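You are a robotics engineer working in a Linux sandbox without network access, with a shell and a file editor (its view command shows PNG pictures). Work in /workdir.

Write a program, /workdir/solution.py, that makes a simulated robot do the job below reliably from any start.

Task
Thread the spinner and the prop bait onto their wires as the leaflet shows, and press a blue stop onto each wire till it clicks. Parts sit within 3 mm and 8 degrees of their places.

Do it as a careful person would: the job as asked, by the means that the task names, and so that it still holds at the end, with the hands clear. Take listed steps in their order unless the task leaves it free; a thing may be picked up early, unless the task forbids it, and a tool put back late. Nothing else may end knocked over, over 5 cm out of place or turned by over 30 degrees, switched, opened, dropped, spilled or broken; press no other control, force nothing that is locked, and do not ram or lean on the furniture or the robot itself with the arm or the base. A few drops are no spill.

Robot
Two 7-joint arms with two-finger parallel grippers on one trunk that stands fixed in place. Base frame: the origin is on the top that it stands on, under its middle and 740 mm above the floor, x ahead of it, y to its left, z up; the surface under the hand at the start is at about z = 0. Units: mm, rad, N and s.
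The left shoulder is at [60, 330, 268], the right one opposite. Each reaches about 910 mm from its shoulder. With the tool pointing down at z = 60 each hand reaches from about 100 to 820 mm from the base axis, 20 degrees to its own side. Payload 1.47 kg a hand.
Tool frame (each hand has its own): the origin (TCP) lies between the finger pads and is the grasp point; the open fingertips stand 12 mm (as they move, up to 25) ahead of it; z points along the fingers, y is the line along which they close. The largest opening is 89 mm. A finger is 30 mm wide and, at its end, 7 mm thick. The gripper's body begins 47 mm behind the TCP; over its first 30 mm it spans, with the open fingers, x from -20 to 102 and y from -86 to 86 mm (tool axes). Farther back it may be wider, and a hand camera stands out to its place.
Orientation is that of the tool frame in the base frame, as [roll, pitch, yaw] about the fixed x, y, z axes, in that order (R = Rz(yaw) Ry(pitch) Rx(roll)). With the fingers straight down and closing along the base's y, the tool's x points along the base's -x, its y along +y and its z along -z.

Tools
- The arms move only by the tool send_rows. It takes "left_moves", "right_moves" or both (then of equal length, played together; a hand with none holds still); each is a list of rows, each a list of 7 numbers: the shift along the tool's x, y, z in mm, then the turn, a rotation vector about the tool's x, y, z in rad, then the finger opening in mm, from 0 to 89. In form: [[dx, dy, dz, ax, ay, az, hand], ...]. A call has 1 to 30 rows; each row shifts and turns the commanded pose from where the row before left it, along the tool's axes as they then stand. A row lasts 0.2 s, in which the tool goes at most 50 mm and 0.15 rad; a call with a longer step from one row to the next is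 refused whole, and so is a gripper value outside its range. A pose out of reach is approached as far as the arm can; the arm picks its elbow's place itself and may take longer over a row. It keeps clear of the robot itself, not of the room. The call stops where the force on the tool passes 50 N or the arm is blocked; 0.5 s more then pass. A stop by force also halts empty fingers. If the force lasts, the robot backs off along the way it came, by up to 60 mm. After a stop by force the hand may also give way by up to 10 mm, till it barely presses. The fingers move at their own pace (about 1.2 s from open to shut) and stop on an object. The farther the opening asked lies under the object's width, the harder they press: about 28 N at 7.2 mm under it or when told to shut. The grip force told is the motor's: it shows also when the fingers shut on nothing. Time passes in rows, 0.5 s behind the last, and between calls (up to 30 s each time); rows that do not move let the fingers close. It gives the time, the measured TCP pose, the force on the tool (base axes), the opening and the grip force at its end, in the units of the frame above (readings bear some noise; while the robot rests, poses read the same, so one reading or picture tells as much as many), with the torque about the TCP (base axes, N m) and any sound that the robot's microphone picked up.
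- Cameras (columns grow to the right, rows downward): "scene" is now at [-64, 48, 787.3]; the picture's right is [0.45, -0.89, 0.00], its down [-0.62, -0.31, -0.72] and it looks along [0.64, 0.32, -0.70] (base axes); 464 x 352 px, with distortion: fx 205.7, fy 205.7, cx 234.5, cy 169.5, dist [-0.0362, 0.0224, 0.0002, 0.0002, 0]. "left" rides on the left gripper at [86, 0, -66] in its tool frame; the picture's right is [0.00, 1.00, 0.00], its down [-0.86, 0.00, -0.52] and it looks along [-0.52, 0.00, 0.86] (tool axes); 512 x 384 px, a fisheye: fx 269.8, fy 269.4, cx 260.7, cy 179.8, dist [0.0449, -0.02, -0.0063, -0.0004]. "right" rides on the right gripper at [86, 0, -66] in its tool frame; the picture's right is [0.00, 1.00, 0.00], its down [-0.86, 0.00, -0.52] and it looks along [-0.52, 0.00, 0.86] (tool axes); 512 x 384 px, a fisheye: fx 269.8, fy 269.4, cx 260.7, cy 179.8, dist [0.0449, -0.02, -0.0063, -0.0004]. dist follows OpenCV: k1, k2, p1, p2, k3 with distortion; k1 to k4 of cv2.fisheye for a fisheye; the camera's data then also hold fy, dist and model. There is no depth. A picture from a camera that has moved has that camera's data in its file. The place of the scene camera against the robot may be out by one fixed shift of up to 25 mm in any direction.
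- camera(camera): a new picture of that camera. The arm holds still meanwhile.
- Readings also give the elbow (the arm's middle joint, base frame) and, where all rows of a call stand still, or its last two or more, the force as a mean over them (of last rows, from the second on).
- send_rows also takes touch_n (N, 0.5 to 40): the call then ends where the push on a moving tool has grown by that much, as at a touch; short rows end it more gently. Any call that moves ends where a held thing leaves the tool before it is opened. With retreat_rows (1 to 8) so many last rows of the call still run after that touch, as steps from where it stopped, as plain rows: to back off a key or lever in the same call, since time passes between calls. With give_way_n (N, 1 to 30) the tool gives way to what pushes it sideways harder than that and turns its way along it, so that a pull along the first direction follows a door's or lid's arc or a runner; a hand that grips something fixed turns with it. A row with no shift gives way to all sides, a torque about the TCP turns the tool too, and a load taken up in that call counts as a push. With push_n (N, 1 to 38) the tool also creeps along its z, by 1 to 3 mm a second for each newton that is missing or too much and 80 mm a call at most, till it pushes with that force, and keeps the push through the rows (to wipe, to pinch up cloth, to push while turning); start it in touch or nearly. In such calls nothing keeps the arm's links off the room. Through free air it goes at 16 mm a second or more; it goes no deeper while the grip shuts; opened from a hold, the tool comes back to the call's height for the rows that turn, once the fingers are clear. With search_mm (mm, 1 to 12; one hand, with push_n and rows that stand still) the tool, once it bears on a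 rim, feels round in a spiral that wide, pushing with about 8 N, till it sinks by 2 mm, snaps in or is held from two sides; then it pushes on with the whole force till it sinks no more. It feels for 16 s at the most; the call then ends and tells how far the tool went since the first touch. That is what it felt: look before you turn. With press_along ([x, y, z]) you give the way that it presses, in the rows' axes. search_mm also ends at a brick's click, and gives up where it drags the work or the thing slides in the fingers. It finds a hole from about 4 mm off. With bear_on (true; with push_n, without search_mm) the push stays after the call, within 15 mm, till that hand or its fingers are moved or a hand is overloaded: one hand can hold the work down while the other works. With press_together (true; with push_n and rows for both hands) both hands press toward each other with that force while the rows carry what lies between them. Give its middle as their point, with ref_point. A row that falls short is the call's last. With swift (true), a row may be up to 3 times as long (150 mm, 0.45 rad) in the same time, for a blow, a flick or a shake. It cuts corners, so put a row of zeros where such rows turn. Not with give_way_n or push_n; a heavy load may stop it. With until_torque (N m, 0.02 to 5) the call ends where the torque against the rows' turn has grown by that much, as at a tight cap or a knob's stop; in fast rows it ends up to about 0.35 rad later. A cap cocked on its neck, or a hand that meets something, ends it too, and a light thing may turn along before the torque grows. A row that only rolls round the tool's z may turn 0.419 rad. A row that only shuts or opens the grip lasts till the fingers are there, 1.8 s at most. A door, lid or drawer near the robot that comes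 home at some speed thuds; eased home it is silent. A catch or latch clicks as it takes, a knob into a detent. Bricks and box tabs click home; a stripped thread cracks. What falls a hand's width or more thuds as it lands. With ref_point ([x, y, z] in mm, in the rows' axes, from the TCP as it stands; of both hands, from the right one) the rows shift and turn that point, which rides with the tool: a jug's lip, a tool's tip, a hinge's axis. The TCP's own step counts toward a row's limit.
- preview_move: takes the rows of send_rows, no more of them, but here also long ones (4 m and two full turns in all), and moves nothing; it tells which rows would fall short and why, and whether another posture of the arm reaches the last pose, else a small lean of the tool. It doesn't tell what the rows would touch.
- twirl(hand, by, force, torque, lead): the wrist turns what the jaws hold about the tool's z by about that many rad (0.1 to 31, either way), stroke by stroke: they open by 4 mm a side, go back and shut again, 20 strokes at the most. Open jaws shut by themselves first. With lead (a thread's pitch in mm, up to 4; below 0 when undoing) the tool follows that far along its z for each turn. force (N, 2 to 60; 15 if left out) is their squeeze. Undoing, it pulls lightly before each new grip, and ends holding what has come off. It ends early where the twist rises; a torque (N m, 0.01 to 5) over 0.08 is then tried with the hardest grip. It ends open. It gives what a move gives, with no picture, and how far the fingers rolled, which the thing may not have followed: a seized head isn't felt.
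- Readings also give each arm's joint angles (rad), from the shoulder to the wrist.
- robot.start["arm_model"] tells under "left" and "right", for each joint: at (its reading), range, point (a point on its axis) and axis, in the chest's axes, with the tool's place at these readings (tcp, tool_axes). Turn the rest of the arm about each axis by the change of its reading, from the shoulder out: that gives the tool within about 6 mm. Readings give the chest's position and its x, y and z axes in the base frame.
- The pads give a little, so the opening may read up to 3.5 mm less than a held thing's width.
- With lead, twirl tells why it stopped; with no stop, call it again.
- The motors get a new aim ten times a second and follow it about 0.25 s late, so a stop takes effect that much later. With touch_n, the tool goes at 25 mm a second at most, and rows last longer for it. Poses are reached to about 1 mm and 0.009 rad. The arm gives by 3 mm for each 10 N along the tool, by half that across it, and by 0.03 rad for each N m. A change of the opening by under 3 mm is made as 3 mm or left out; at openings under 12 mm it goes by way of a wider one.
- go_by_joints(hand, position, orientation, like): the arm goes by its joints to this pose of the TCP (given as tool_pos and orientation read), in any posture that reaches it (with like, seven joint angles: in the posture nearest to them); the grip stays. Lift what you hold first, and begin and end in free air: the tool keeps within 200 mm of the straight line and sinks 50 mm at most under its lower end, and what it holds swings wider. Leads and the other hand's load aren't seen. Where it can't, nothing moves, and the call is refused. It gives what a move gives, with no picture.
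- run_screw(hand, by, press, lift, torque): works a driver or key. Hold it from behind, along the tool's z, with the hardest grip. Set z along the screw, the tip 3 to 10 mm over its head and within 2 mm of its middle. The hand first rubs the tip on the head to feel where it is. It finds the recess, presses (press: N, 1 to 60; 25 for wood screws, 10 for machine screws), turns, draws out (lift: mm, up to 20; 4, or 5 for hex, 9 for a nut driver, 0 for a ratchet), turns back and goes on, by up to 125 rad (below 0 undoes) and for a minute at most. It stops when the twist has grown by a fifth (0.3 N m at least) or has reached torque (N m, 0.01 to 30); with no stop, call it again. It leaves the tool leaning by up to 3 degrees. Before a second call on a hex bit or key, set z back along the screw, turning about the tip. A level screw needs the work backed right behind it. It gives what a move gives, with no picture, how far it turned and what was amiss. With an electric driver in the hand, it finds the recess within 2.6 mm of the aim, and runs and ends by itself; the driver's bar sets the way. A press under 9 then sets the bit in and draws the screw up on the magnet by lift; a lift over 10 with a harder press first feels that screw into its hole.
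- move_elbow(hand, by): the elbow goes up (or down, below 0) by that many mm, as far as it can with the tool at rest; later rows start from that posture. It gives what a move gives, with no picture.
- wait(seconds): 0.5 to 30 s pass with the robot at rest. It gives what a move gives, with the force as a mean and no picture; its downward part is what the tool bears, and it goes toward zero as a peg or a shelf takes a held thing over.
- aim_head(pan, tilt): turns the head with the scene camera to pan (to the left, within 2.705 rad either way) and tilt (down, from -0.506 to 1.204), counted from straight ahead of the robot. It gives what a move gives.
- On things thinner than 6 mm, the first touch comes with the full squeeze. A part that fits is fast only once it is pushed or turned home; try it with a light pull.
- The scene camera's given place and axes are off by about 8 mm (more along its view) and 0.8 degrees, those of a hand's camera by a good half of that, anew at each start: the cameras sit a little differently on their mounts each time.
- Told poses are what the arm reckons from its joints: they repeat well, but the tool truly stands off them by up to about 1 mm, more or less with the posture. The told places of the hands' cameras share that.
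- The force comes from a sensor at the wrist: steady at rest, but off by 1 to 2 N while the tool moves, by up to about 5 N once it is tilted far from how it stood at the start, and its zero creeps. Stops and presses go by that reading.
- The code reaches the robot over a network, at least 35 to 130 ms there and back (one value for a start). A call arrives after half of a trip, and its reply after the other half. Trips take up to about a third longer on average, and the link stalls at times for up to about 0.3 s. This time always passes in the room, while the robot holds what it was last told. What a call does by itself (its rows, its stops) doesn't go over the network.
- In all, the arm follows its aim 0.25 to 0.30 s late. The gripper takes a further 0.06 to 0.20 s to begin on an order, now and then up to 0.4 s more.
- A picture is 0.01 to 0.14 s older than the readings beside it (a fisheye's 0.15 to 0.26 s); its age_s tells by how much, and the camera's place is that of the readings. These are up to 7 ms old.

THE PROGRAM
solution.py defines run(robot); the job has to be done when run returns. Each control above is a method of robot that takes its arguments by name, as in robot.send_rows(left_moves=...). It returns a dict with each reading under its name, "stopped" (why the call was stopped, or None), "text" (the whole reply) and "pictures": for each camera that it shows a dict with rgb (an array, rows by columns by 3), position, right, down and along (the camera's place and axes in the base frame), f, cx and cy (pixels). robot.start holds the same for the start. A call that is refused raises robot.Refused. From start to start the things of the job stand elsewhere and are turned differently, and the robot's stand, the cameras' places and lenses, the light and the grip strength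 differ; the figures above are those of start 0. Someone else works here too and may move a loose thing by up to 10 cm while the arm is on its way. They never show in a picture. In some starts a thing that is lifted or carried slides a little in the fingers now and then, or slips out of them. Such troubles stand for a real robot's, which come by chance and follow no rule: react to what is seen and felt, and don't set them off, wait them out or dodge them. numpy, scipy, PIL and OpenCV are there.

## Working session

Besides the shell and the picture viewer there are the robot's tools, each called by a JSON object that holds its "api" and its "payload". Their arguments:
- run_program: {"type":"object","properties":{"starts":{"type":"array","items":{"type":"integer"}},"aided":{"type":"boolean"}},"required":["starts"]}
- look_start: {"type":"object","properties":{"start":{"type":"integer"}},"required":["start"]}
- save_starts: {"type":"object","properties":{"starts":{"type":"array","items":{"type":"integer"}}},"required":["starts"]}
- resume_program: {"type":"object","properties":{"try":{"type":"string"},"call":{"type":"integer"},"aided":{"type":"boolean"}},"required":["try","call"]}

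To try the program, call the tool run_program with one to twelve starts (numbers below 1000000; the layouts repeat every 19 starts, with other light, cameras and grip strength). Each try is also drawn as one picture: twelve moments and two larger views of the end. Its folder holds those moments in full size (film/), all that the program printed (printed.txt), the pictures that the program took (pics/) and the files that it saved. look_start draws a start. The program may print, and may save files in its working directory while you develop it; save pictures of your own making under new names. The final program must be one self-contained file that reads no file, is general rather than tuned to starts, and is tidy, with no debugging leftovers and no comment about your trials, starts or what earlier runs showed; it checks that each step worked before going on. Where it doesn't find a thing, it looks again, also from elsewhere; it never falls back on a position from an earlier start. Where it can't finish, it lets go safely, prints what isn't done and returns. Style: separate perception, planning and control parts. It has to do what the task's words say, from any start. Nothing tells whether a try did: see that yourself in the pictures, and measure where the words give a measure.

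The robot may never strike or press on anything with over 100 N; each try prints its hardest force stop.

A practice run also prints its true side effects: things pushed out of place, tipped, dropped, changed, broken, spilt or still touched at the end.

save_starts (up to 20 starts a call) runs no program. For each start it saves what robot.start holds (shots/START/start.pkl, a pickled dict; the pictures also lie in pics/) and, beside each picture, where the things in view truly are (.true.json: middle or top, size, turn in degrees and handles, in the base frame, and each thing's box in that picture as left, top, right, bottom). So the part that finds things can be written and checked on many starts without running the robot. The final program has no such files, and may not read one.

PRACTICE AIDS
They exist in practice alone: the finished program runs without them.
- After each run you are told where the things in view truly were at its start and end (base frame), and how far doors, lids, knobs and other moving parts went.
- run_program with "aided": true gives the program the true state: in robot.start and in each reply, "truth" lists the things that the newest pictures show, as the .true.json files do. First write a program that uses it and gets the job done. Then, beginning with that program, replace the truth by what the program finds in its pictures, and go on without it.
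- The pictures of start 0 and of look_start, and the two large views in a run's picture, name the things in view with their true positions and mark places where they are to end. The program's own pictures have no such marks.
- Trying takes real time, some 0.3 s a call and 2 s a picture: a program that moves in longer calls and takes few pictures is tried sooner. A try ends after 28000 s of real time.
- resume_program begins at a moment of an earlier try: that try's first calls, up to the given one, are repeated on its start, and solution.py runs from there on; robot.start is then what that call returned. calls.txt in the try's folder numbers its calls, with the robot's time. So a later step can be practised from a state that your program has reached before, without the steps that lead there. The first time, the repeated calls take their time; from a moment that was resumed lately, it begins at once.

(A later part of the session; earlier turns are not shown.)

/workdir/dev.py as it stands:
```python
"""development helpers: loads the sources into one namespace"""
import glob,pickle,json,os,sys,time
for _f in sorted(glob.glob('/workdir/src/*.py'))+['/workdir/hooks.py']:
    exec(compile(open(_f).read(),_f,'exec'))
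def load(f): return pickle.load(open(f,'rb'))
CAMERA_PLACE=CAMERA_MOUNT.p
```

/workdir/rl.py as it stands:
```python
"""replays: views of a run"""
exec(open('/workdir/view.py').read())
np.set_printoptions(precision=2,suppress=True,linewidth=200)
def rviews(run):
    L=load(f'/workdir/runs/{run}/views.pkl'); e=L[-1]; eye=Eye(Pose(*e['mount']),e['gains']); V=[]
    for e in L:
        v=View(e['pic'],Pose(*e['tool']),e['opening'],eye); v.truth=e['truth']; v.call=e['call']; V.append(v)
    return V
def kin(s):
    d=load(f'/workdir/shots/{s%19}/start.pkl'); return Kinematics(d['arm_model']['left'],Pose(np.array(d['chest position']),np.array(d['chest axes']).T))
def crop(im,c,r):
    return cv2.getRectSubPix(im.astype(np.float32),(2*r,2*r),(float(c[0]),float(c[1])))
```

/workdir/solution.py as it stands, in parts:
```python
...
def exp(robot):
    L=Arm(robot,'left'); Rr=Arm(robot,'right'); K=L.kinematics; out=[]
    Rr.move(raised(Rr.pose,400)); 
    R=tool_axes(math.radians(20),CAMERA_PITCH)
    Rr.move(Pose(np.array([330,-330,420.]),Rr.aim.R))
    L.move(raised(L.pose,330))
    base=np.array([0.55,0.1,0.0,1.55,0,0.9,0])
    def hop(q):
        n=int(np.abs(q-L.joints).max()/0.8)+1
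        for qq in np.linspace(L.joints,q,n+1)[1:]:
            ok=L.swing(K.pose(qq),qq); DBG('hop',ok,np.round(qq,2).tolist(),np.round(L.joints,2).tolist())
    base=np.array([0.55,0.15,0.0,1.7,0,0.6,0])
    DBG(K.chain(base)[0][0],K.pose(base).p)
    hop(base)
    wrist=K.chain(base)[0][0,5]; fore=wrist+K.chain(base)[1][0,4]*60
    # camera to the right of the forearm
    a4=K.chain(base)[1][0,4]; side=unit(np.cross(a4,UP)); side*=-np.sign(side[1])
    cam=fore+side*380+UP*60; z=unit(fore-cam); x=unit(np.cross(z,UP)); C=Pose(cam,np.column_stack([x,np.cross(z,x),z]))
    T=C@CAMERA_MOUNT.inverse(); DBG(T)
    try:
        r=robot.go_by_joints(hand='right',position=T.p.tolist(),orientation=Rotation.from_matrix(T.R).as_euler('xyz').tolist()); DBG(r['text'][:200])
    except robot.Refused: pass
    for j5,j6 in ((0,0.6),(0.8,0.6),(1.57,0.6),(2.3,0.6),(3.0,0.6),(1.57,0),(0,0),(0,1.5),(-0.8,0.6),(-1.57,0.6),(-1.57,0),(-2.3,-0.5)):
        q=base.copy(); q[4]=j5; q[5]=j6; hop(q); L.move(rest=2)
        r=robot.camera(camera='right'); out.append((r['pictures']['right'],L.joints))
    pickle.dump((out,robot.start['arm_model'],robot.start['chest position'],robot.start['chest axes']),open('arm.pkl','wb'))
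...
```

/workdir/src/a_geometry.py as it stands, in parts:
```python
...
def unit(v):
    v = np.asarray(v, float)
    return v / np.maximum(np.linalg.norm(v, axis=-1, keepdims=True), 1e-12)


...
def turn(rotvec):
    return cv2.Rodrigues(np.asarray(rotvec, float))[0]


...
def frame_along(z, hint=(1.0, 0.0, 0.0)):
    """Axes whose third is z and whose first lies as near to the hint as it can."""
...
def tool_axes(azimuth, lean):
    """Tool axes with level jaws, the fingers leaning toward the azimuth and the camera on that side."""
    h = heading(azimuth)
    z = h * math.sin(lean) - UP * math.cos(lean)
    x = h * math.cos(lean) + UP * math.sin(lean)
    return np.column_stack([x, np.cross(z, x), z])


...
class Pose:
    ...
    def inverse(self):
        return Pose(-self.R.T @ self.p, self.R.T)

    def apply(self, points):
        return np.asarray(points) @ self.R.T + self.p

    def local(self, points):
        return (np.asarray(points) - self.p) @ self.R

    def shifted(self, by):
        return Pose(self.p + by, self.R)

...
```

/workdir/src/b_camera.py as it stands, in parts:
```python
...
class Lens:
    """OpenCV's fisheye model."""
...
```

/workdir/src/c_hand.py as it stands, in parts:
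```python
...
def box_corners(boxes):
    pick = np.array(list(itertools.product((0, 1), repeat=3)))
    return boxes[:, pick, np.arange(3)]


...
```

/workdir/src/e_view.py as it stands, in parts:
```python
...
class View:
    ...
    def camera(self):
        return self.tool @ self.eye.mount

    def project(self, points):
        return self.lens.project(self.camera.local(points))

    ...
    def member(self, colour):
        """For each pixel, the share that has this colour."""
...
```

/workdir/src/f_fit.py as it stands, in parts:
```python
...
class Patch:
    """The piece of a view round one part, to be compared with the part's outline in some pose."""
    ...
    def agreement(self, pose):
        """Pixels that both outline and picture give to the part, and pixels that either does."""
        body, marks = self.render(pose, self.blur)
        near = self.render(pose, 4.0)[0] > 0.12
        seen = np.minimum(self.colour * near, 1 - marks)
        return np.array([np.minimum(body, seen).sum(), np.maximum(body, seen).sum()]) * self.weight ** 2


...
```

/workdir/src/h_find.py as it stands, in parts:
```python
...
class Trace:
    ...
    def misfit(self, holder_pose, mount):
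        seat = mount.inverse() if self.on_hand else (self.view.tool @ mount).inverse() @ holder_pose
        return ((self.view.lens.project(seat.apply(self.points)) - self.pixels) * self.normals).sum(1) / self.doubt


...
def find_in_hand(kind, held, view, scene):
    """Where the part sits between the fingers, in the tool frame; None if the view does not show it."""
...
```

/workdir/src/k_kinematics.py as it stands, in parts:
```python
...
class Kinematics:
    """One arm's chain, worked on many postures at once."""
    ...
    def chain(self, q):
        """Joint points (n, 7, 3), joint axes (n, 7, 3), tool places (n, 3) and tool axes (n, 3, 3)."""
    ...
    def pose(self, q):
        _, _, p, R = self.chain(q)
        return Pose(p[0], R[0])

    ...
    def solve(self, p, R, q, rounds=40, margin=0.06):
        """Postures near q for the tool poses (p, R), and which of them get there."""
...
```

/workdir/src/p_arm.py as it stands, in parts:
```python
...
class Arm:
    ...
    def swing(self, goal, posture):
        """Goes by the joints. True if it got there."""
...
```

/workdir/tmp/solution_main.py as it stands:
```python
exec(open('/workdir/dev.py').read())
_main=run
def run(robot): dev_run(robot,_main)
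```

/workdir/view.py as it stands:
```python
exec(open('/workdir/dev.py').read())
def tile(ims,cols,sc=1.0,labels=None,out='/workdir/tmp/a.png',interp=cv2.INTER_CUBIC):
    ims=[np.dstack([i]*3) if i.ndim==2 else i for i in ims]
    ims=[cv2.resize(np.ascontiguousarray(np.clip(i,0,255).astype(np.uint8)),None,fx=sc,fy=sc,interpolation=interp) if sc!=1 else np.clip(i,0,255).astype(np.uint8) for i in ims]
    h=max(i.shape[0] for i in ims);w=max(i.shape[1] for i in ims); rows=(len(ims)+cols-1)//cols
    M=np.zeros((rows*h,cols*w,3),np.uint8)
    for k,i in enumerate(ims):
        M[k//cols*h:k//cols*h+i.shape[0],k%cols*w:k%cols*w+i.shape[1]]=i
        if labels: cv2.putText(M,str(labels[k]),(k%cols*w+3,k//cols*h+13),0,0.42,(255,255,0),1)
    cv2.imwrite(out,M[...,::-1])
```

```bash
cd /workdir && cut -c1-200 runs/019_start3/dbg.txt | head -50; cat > tmp/t3.py <<'EOF'
exec(open('/workdir/rl.py').read())
out,model,cp,ca=load('runs/019_start3/arm.pkl'); K=Kinematics(model['left'],Pose(np.array(cp),np.array(ca).T))
def links_of(K,q):
    points, axes, p, R = K.chain(q)
    shoulder, elbow, wrist = points[:, 1], points[:, 3], points[:, 5]
    forearm = wrist + axes[:, 4] * 260
    head, flange = p - 255 * R[:, :, 2], p - 195 * R[:, :, 2]
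    across = 28 * axes[:, 5]
    return [(elbow, forearm, 62), (forearm, wrist + axes[:, 4] * 90, 56),
                 (forearm, wrist, 46), (wrist - across, wrist + across, 47),
                 (wrist, head, 46), (wrist, flange, 43), (head, flange, 42)]
if os.path.exists('tmp/links.py'): exec(open('tmp/links.py').read())
sph=unit(np.random.default_rng(0).normal(size=(400,3)))
ims=[]
for pic,q in out:
    lens=Lens(np.array([pic['f'],pic['fy']]),np.array([pic['cx'],pic['cy']]),np.array(pic['dist'])); C=Pose(np.array(pic['position']),np.column_stack([pic['right'],pic['down'],pic['along']]))
    im=cv2.resize(pic['rgb'],None,fx=2,fy=2,interpolation=cv2.INTER_CUBIC); m=np.zeros(im.shape[:2],np.uint8)
    for a,b,r in links_of(K,q):
        for t0 in np.arange(0,1,0.2):
            P=np.vstack([a[0]+(b[0]-a[0])*t+r*sph for t in (t0,t0+0.2)]); cv2.fillConvexPoly(m,cv2.convexHull((lens.project(C.local(P))*2+0.5).astype(np.int32)),1)
    T=K.pose(q)
    for box in PALM_BOXES: cv2.polylines(im,[cv2.convexHull((lens.project(C.local(T.apply(box_corners(box[None])[0])))*2+0.5).astype(np.int32))],True,(0,0,255),1)
    cv2.drawContours(im,cv2.findContours(m,cv2.RETR_LIST,cv2.CHAIN_APPROX_NONE)[0],-1,(255,0,0),1)
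    ims.append(im[100:600,100:900])
tile(ims,3,0.65,[np.round(q[4:],1) for _,q in out])
EOF
python tmp/t3.py
```

```text
[3] [[ 60.  330.  268. ]
 [ 60.  330.  268. ]
 [ 97.4 307.  557.7]
 [141.5 279.9 549.9]
 [440.3  96.6 530. ]
 [440.3  96.6 530. ]
 [543.   33.6 503.8]] [624.5 -16.3 388.4]
[4] hop True [-0.58, -0.46, 0.31, 2.1, 0.19, 1.31, 1.88] [-0.57, -0.46, 0.3, 2.09, 0.18, 1.31, 1.88]
[5] hop True [-0.2, -0.26, 0.2, 1.96, 0.12, 1.07, 1.25] [-0.21, -0.26, 0.21, 1.97, 0.12, 1.07, 1.25]
[6] hop True [0.17, -0.05, 0.1, 1.83, 0.06, 0.84, 0.63] [0.12, -0.05, 0.16, 1.83, 0.07, 0.84, 0.62]
[7] hop True [0.55, 0.15, 0.0, 1.7, 0.0, 0.6, 0.0] [0.52, 0.15, 0.04, 1.7, -0.01, 0.61, 0.01]
[7] Pose(p=array([ 241.9, -116.6,  551.4]), R=array([[-0.2,  0.9,  0.5],
       [-0.3, -0.5,  0.8],
       [ 0.9, -0. ,  0.4]]))
[7] REFUSED go_by_joints it found no way there; nothing moved
[8] hop True [0.55, 0.15, 0.0, 1.7, 0.0, 0.6, 0.0] [0.52, 0.15, 0.04, 1.7, -0.01, 0.6, 0.01]
[11] hop True [0.53, 0.15, 0.02, 1.7, 0.39, 0.6, 0.0] [0.46, 0.15, 0.1, 1.7, 0.38, 0.6, 0.01]
[12] hop True [0.55, 0.15, 0.0, 1.7, 0.8, 0.6, 0.0] [0.55, 0.15, 0.0, 1.7, 0.8, 0.6, -0.0]
[15] hop True [0.55, 0.15, 0.0, 1.7, 1.57, 0.6, 0.0] [0.48, 0.15, 0.08, 1.7, 1.55, 0.59, 0.01]
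[18] hop True [0.55, 0.15, 0.0, 1.7, 2.3, 0.6, 0.0] [0.44, 0.15, 0.12, 1.7, 2.3, 0.59, -0.01]
[21] hop True [0.55, 0.15, 0.0, 1.7, 3.0, 0.6, 0.0] [0.55, 0.15, 0.01, 1.7, 3.0, 0.6, -0.0]
[24] hop True [0.55, 0.15, 0.0, 1.7, 2.29, 0.3, -0.0] [0.53, 0.15, 0.02, 1.7, 2.27, 0.3, 0.01]
[25] hop True [0.55, 0.15, 0.0, 1.7, 1.57, 0.0, 0.0] [0.55, 0.15, 0.0, 1.7, 1.57, -0.0, -0.0]
[28] hop True [0.55, 0.15, 0.0, 1.7, 0.78, -0.0, 0.01] [0.65, 0.16, -0.1, 1.69, 0.84, 0.01, -0.04]
[29] hop True [0.55, 0.15, 0.0, 1.7, 0.0, 0.0, 0.0] [0.53, 0.15, 0.02, 1.7, -0.01, -0.0, 0.01]
[32] hop True [0.54, 0.15, 0.01, 1.7, -0.01, 0.75, 0.0] [0.52, 0.15, 0.03, 1.7, -0.01, 0.74, 0.01]
[33] hop True [0.55, 0.15, 0.0, 1.7, 0.0, 1.5, 0.0] [0.51, 0.14, 0.04, 1.71, -0.0, 1.49, 0.01]
[36] hop True [0.53, 0.15, 0.02, 1.7, -0.4, 1.05, 0.0] [0.53, 0.15, 0.03, 1.7, -0.41, 1.05, 0.01]
[37] hop True [0.55, 0.15, 0.0, 1.7, -0.8, 0.6, 0.0] [0.55, 0.15, 0.01, 1.69, -0.79, 0.61, -0.0]
[40] hop True [0.55, 0.15, 0.0, 1.7, -1.57, 0.6, 0.0] [0.61, 0.15, -0.06, 1.7, -1.57, 0.59, 0.0]
[43] hop True [0.55, 0.15, 0.0, 1.7, -1.57, 0.0, 0.0] [0.56, 0.15, -0.01, 1.7, -1.58, 0.0, 0.01]
[46] hop True [0.55, 0.15, 0.0, 1.7, -2.3, -0.5, 0.0] [0.65, 0.15, -0.12, 1.71, -2.25, -0.51, -0.04]
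[48] real time 32
```

View /workdir/tmp/a.png

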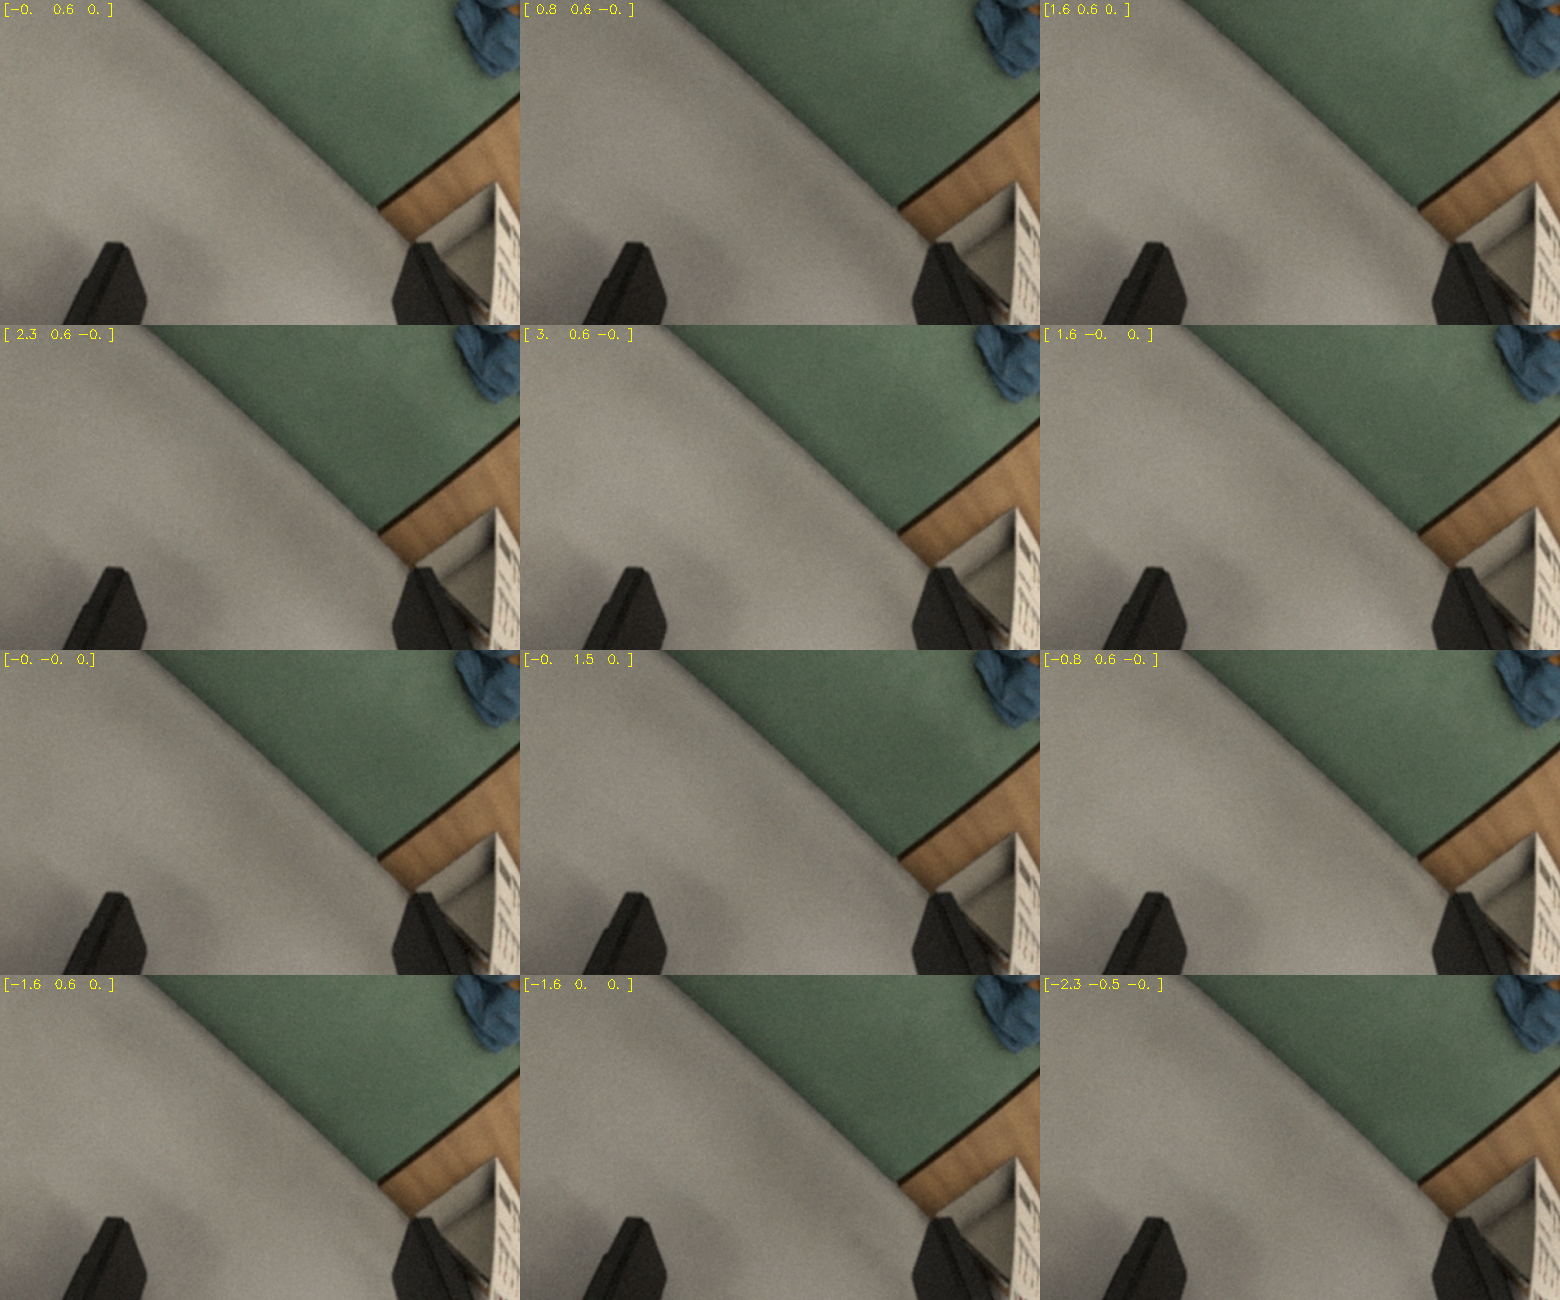

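```bash
cd /workdir && python - <<'EOF'
s=open('solution.py').read()
a=s.index("    cam=fore+side*380"); b=s.index("    for j5,j6 in")
s=s[:a]+'''    cam=fore+side*380+UP*60; z=unit(fore-cam); best=None; KR=Rr.kinematics; rng=np.random.default_rng(0)
    for roll in np.arange(0,6.28,0.4):
        x=turn(z*roll)@unit(np.cross(z,UP)); C=Pose(cam,np.column_stack([x,np.cross(z,x),z])); T=C@CAMERA_MOUNT.inverse()
        q,ok=KR.solve(T.p,T.R,Rr.joints+rng.normal(size=(40,7))*0.7,60,0.2)
        for qq in q[ok]:
            path=KR.chain(np.linspace(Rr.joints,qq,10))
            c=np.abs(qq-Rr.joints).sum()+10*(path[2][:,2].min()<300)+10*(path[0][:,3,0].min()<20)
            if best is None or c<best[0]: best=(c,qq)
    DBG(best)
    for qq in np.linspace(Rr.joints,best[1],6)[1:]: Rr.swing(KR.pose(qq),qq)
'''+s[b:]
open('solution.py','w').write(s)
EOF
```

```text
(no output)
```

{"api": "run_program", "payload": {"starts": [3], "aided": true}}

```text
start 3: the program ran to its end; ended at 55 s after 53 calls; force stops 0; side effects: none; picture: runs/020_start3/film.png
truly, at the start (base frame, mm): wire holder middle [568.0, 380.0, 88.0], turned 171.0 degrees; lure skirt middle [694.0, 271.0, 21.0], turned -8.0 degrees; bullet weight middle [892.0, 425.0, 14.0], turned 169.0 degrees; red bead middle [689.0, 325.0, 7.0], turned 15.0 degrees; spinner blade middle [807.0, 401.0, 16.0], turned -27.0 degrees; white bead middle [648.0, 215.0, 7.0], turned 39.0 degrees; lure propeller middle [371.0, 269.0, 26.0], turned -122.0 degrees; white bead middle [716.0, 353.0, 7.0], turned 9.0 degrees; striped lure body middle [338.0, 286.0, 36.0], turned 142.0 degrees; red bead middle [610.0, 580.0, 7.0], turned 158.0 degrees; lure head middle [838.0, 521.0, 13.0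], turned 152.0 degrees; lure propeller middle [425.0, 236.0, 26.0], turned -122.0 degrees; wire stop middle [620.0, 661.0, 7.0], turned -17.0 degrees; wire stop middle [612.0, 227.0, 7.0], turned 93.0 degrees; blue t-shirt middle [241.0, 24.0, 30.0], its own corners (two of the hem, then the upper outer ends) [[345.0, 79.0, 3.0], [204.0, 67.0, 2.0], [205.0, 47.0, 14.0], [321.0, -2.0, 1.0]], the middle of its top edge [176.0, -1.0, 5.0], 19% lying open; lure parts board middle [399.0, 252.0, 14.0], turned -122.0 degrees
truly, at the end (base frame, mm): wire holder middle [568.0, 380.0, 88.0], turned 171.0 degrees; lure skirt middle [694.0, 271.0, 21.0], turned -8.0 degrees; bullet weight middle [892.0, 425.0, 14.0], turned 169.0 degrees; spinner blade middle [807.0, 401.0, 16.0], turned -27.0 degrees; lure propeller middle [371.0, 269.0, 26.0], turned -122.0 degrees; striped lure body middle [338.0, 286.0, 36.0], turned 142.0 degrees; red bead middle [610.0, 580.0, 7.0], turned 158.0 degrees; lure head middle [838.0, 521.0, 13.0], turned 152.0 degrees; lure propeller middle [425.0, 236.0, 26.0], turned -122.0 degrees; wire stop middle [620.0, 661.0, 7.0], turned -17.0 degrees; wire stop middle [612.0, 227.0, 7.0], turned 93.0 degrees; blue t-shirt middle [241.0, 24.0, 30.0], its own corners (two of the hem, then the upper outer ends) [[345.0, 79.0, 3.0], [204.0, 67.0, 2.0], [205.0, 47.0, 14.0], [321.0, -2.0, 1.0]], the middle of its top edge [176.0, -1.0, 5.0], 19% lying open
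```

```bash
cd /workdir && grep -v hop runs/020_start3/dbg.txt | cut -c1-200| tail -8; sed -i 's/019_start3/020_start3/; s/im\[100:600,100:900\]/im[60:620,120:920]/' tmp/t3.py; python tmp/t3.py
```

```text
 [ 60.  330.  268. ]
 [ 97.4 307.  557.7]
 [141.5 279.9 549.9]
 [440.3  96.6 530. ]
 [440.3  96.6 530. ]
 [543.   33.6 503.8]] [624.5 -16.3 388.4]
[7] (np.float64(11.943533275289356), array([ 1.3, -1. , -0.3,  2. , -0. ,  1.2, -2.9]))
[53] real time 36
```

View /workdir/tmp/a.png

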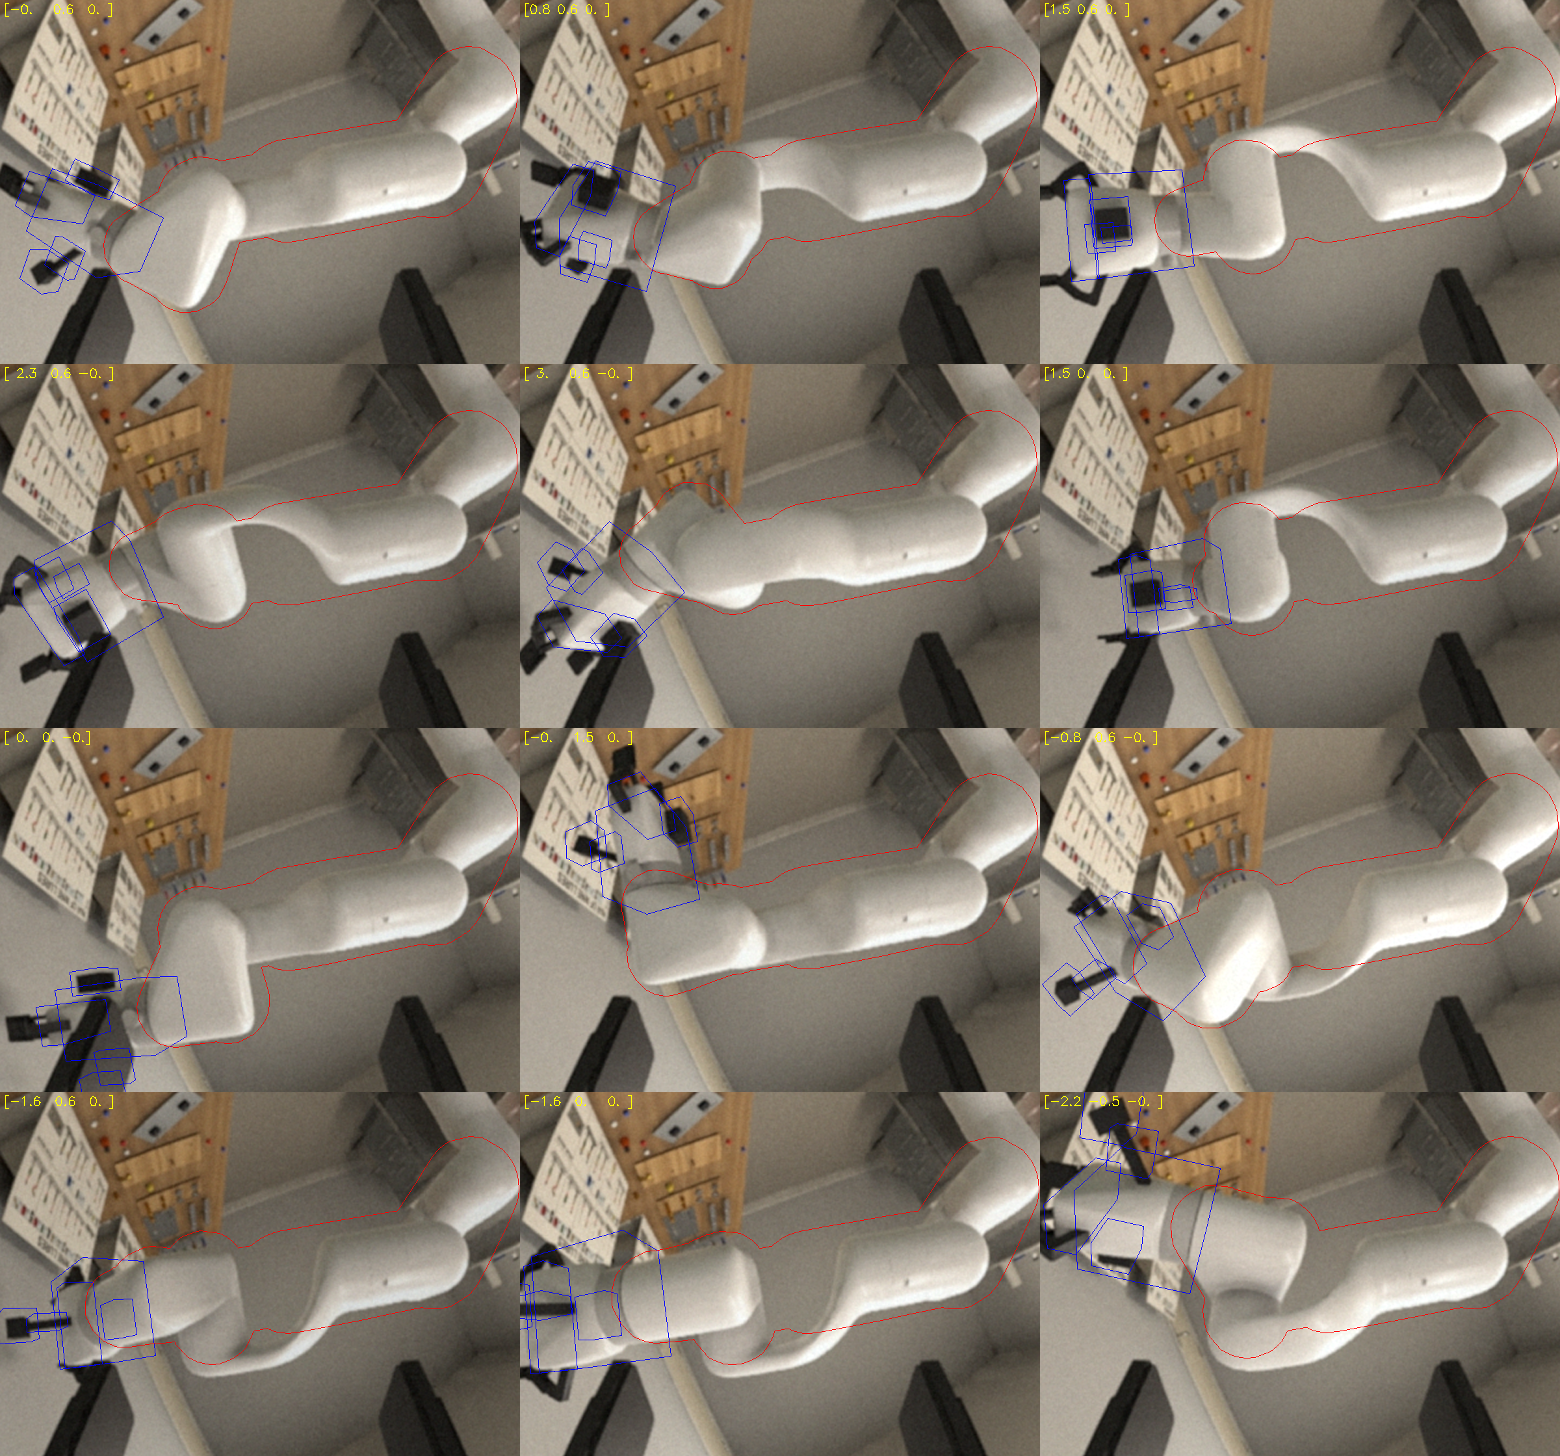

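```bash
cd /workdir && cat > tmp/links.py <<'EOF'
def links_of(K,q):
    points, axes, p, R = K.chain(q)
    shoulder, elbow, wrist = points[:, 1], points[:, 3], points[:, 5]
    back, side = axes[:, 4], axes[:, 5]
    forearm, fork, bow = wrist + 320 * back, wrist + 160 * back, wrist + 70 * back + 52 * side
    head, flange = p - 250 * R[:, :, 2], p - 195 * R[:, :, 2]
    return [(elbow, forearm, 60), (forearm, fork, 48), (fork, bow, 43), (bow, wrist + 54 * side, 42),
            (wrist - 16 * side, wrist + 54 * side, 44), (wrist, head, 46), (wrist, flange, 42), (head, flange, 43)]
EOF
python tmp/t3.py
```

```text
(no output)
```

View /workdir/tmp/a.png

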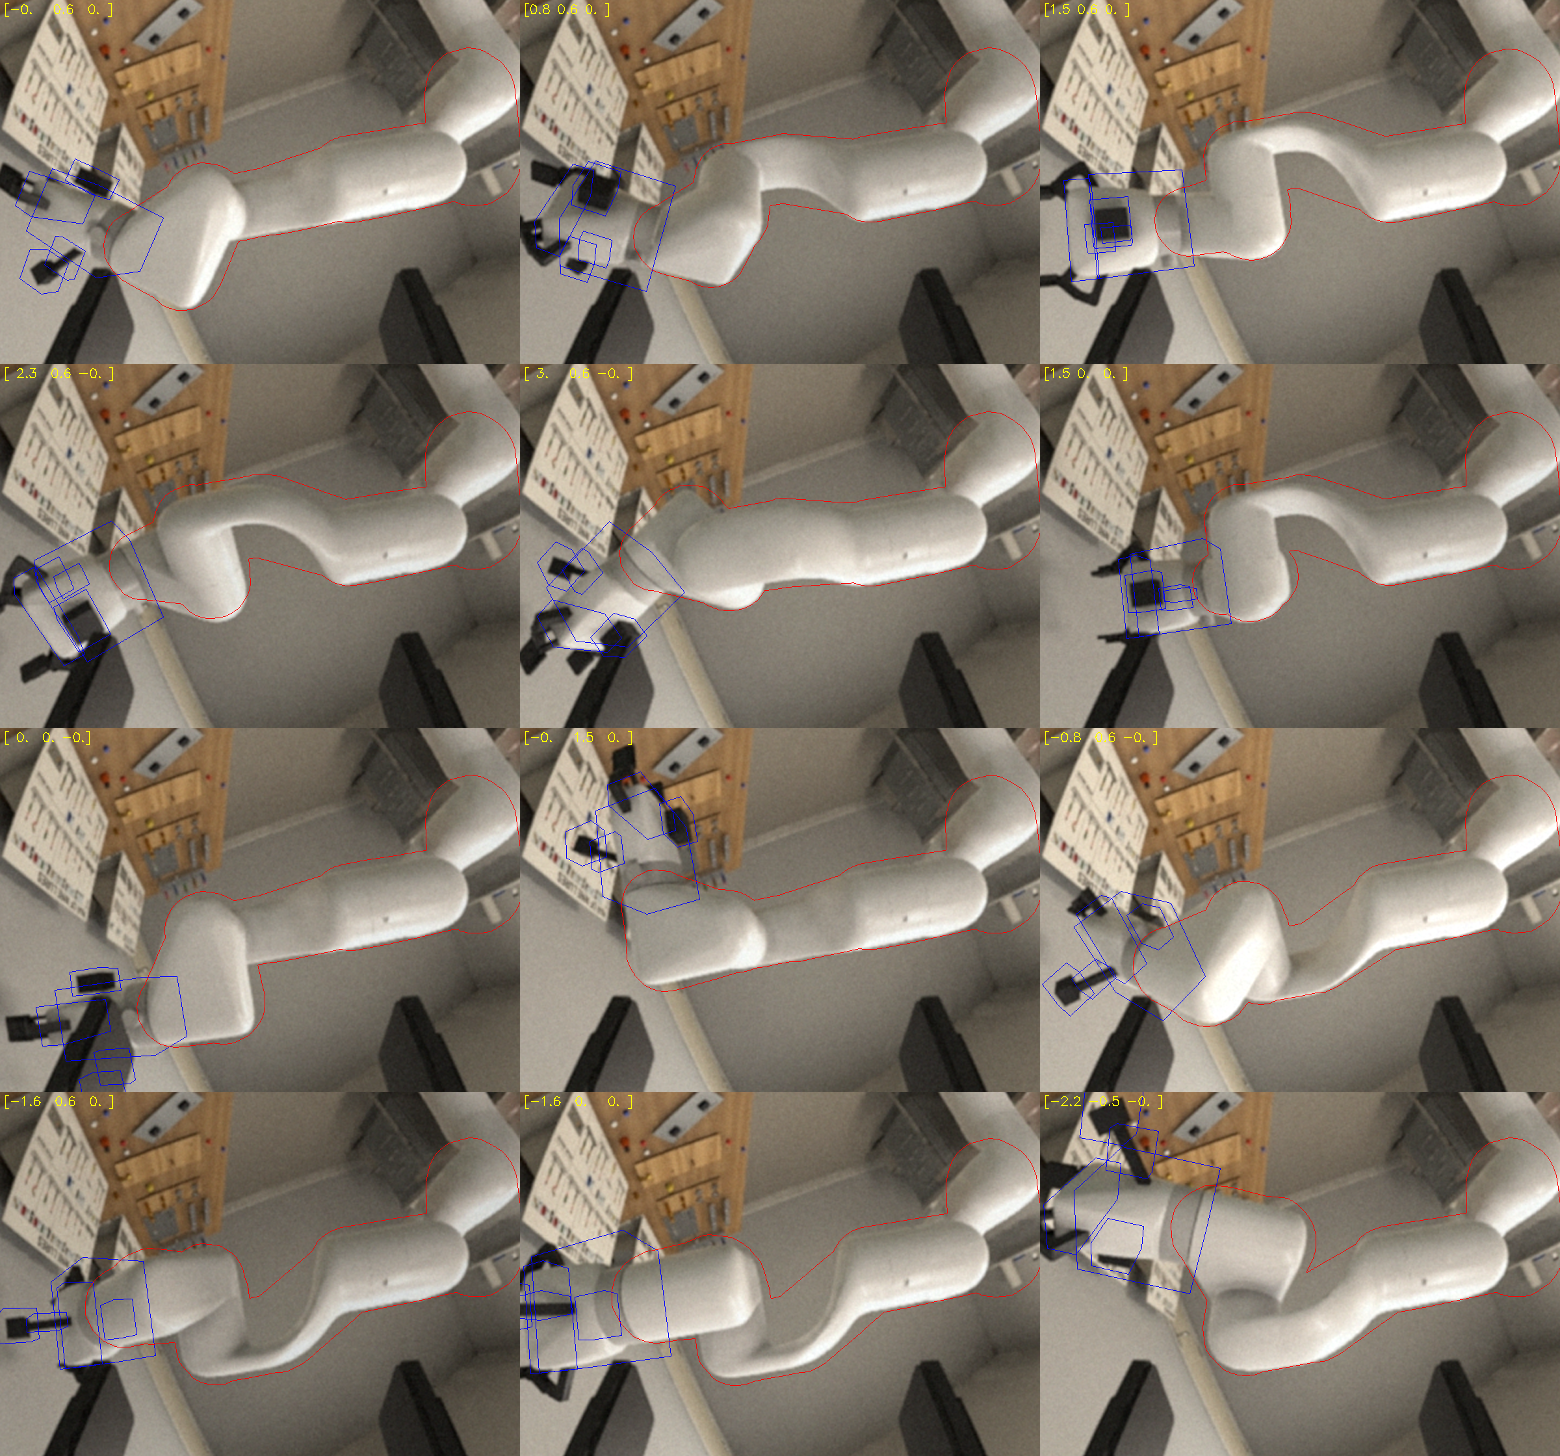

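```bash
cd /workdir && cp tmp/solution_main.py solution.py; ls start0/pics pics | head -30; python - <<'EOF'
import json,glob
keys=set()
for f in glob.glob('/workdir/shots/*/pics/*.true.json'):
    d=json.load(open(f)); keys|=set(d.keys())
    for t in d['things']: keys|={t['name']+':'+k for k in t if k not in('name','centre','size','yaw','tilt','foot_top_z','box')}
print(keys)
exec(open('/workdir/rl.py').read())
for s in range(19):
    K=kin(s); P,A,p,R=K.chain(np.array([0,0,0,1.5,0,0.5,0])); print(s,A[0,4].round(2),A[0,5].round(2),end='|')
EOF
```

```text
pics:

start0/pics:
000_left.json
000_left.png
000_right.json
000_right.png
000_scene.json
000_scene.png
{'blue t-shirt:corners', 'blue t-shirt:neck', 'blue t-shirt:own_corners', 'time_s', 'things', 'blue t-shirt:lies_open', 'blue t-shirt:top_z'}
0 [-1.    0.   -0.07] [ 0.  1. -0.]|1 [-1.    0.   -0.07] [ 0.  1. -0.]|2 [-1.    0.   -0.07] [ 0.  1. -0.]|3 [-1.    0.   -0.07] [0. 1. 0.]|4 [-1.    0.   -0.07] [ 0.  1. -0.]|5 [-1.    0.   -0.07] [ 0.  1. -0.]|6 [-1.    0.   -0.07] [0. 1. 0.]|7 [-1.    0.   -0.07] [ 0.  1. -0.]|8 [-1.    0.   -0.07] [ 0.  1. -0.]|9 [-1.    0.   -0.07] [ 0.  1. -0.]|10 [-1.    0.   -0.07] [0. 1. 0.]|11 [-1.    0.   -0.07] [ 0.  1. -0.]|12 [-1.    0.   -0.07] [0. 1. 0.]|13 [-1.    0.   -0.07] [ 0.  1. -0.]|14 [-1.    0.   -0.07] [ 0.  1. -0.]|15 [-1.    0.   -0.07] [0. 1. 0.]|16 [-1.    0.   -0.07] [ 0.  1. -0.]|17 [-1.    0.   -0.07] [ 0.  1. -0.]|18 [-1.    0.   -0.07] [0. 1. 0.]|
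```

View /workdir/start0/pics/000_left.png

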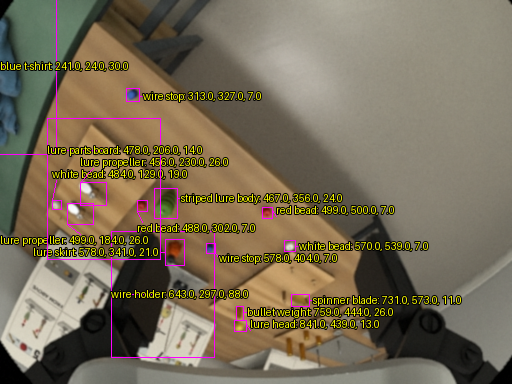

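```bash
cd /workdir && cat > tmp/t4.py <<'EOF'
exec(open('/workdir/rl.py').read())
V=rviews('018_start3'); ims=[];lab=[]
for i,v in enumerate(V):
    if 9<v.opening<26 and i>10 and abs(v.opening-24.5)>0.4 or (abs(v.opening-24)<0.3 and v.call<200):
        c=v.project(v.tool.apply([-10,0,19])); im=cv2.resize(crop(v.raw,c,50),(200,200),interpolation=cv2.INTER_CUBIC); m=cv2.resize(crop(v.clear,c,50),(200,200))
        cv2.drawContours(im,cv2.findContours((m>0.5).astype(np.uint8),cv2.RETR_LIST,cv2.CHAIN_APPROX_NONE)[0],-1,(255,0,255),1); ims.append(im); lab.append(f'{i} c{v.call}')
tile(ims[:42],7,1,lab)
EOF
python tmp/t4.py
```

```text
(no output)
```

View /workdir/tmp/a.png

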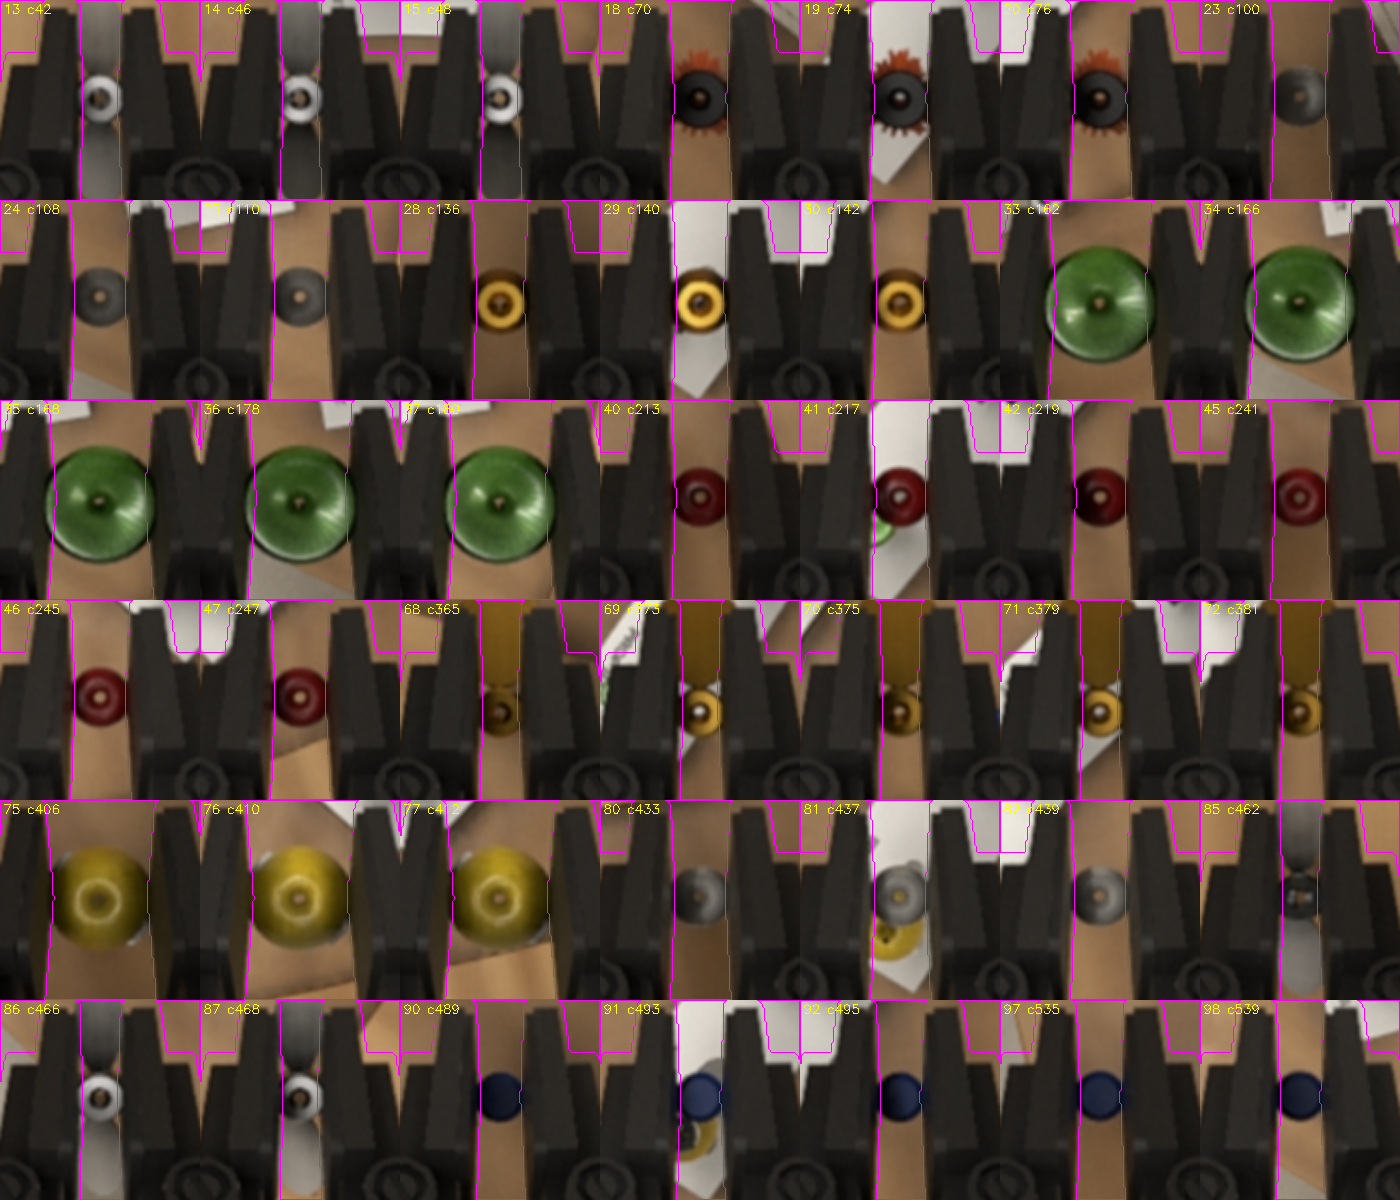

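```bash
cd /workdir && cat > tmp/t5.py <<'EOF'
exec(open('/workdir/rl.py').read()); STATE['echo']=1
V=rviews('018_start3'); ims=[]
def heldof(kind,pad,L):
    R=tool_axes(0,math.radians(L)).T; return Pose(np.array(pad)-R@(kind.grip_height*UP),R)
for kind,idx in ((SKIRT,(18,19,20)),(BULLET,(28,29,30)),(BODY,(33,36))):
    for i in idx:
        v=V[i]; held=heldof(kind,[-8,0,17.9],46); guess=v.tool@held; middle=guess.apply(kind.middle)
        axes = frame_along(middle - v.camera.p, v.tool.R[:, 0]); wide = Patch(v, kind, middle, None, margin=12.0)
        print(i,[round(float(np.square(wide.misfit(guess.shifted(axes[:,0]*d),1.5)).sum())) for d in np.arange(-10,11,2.)], wide.agreement(guess), 0.3 * wide.weight ** 2 * (kind.grip_width * wide.scale / 2) ** 2 * math.pi)
        r=find_in_hand(kind,held,v,None)
        c=v.project(middle)
        for im in (v.raw,v.member(kind.colour)*255,v.member('plain')*255): ims.append(cv2.resize(crop(im,c,40),(160,160)))
tile(ims,9)
EOF
python tmp/t5.py
```

```text
18 [370, 355, 335, 292, 232, 196, 247, 314, 342, 357, 372] [ 50.07 114.5 ] 166.60847631379065
19 [477, 469, 466, 447, 423, 417, 465, 500, 502, 500, 494] [ 26.41 113.8 ] 166.60847631379065
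20 [482, 466, 444, 402, 345, 313, 362, 424, 449, 466, 484] [ 43.89 114.12] 166.60847631379067
28 [645, 572, 498, 388, 256, 231, 293, 284, 330, 458, 540] [227.54 293.38] 289.6305261699962
29 [466, 434, 420, 450, 396, 432, 555, 647, 747, 829, 890] [205.96 267.09] 289.63052616999596
30 [454, 449, 444, 443, 388, 411, 539, 619, 707, 796, 859] [214.29 267.6 ] 289.6305261699961
in hand [-1.58  0.12 -1.74] [ 0.    0.06 -0.  ] 0.76
33 [572, 475, 378, 254, 139, 135, 244, 369, 463, 555, 647] [473.31 518.78] 465.9010737410568
in hand [-0.69  0.06 -0.75] [-0.    0.01 -0.  ] 0.96
36 [545, 449, 353, 233, 110, 89, 195, 311, 406, 495, 586] [470.26 507.2 ] 465.9010737410568
in hand [-0.32  0.04 -0.35] [ 0.   -0.01  0.  ] 0.95
```

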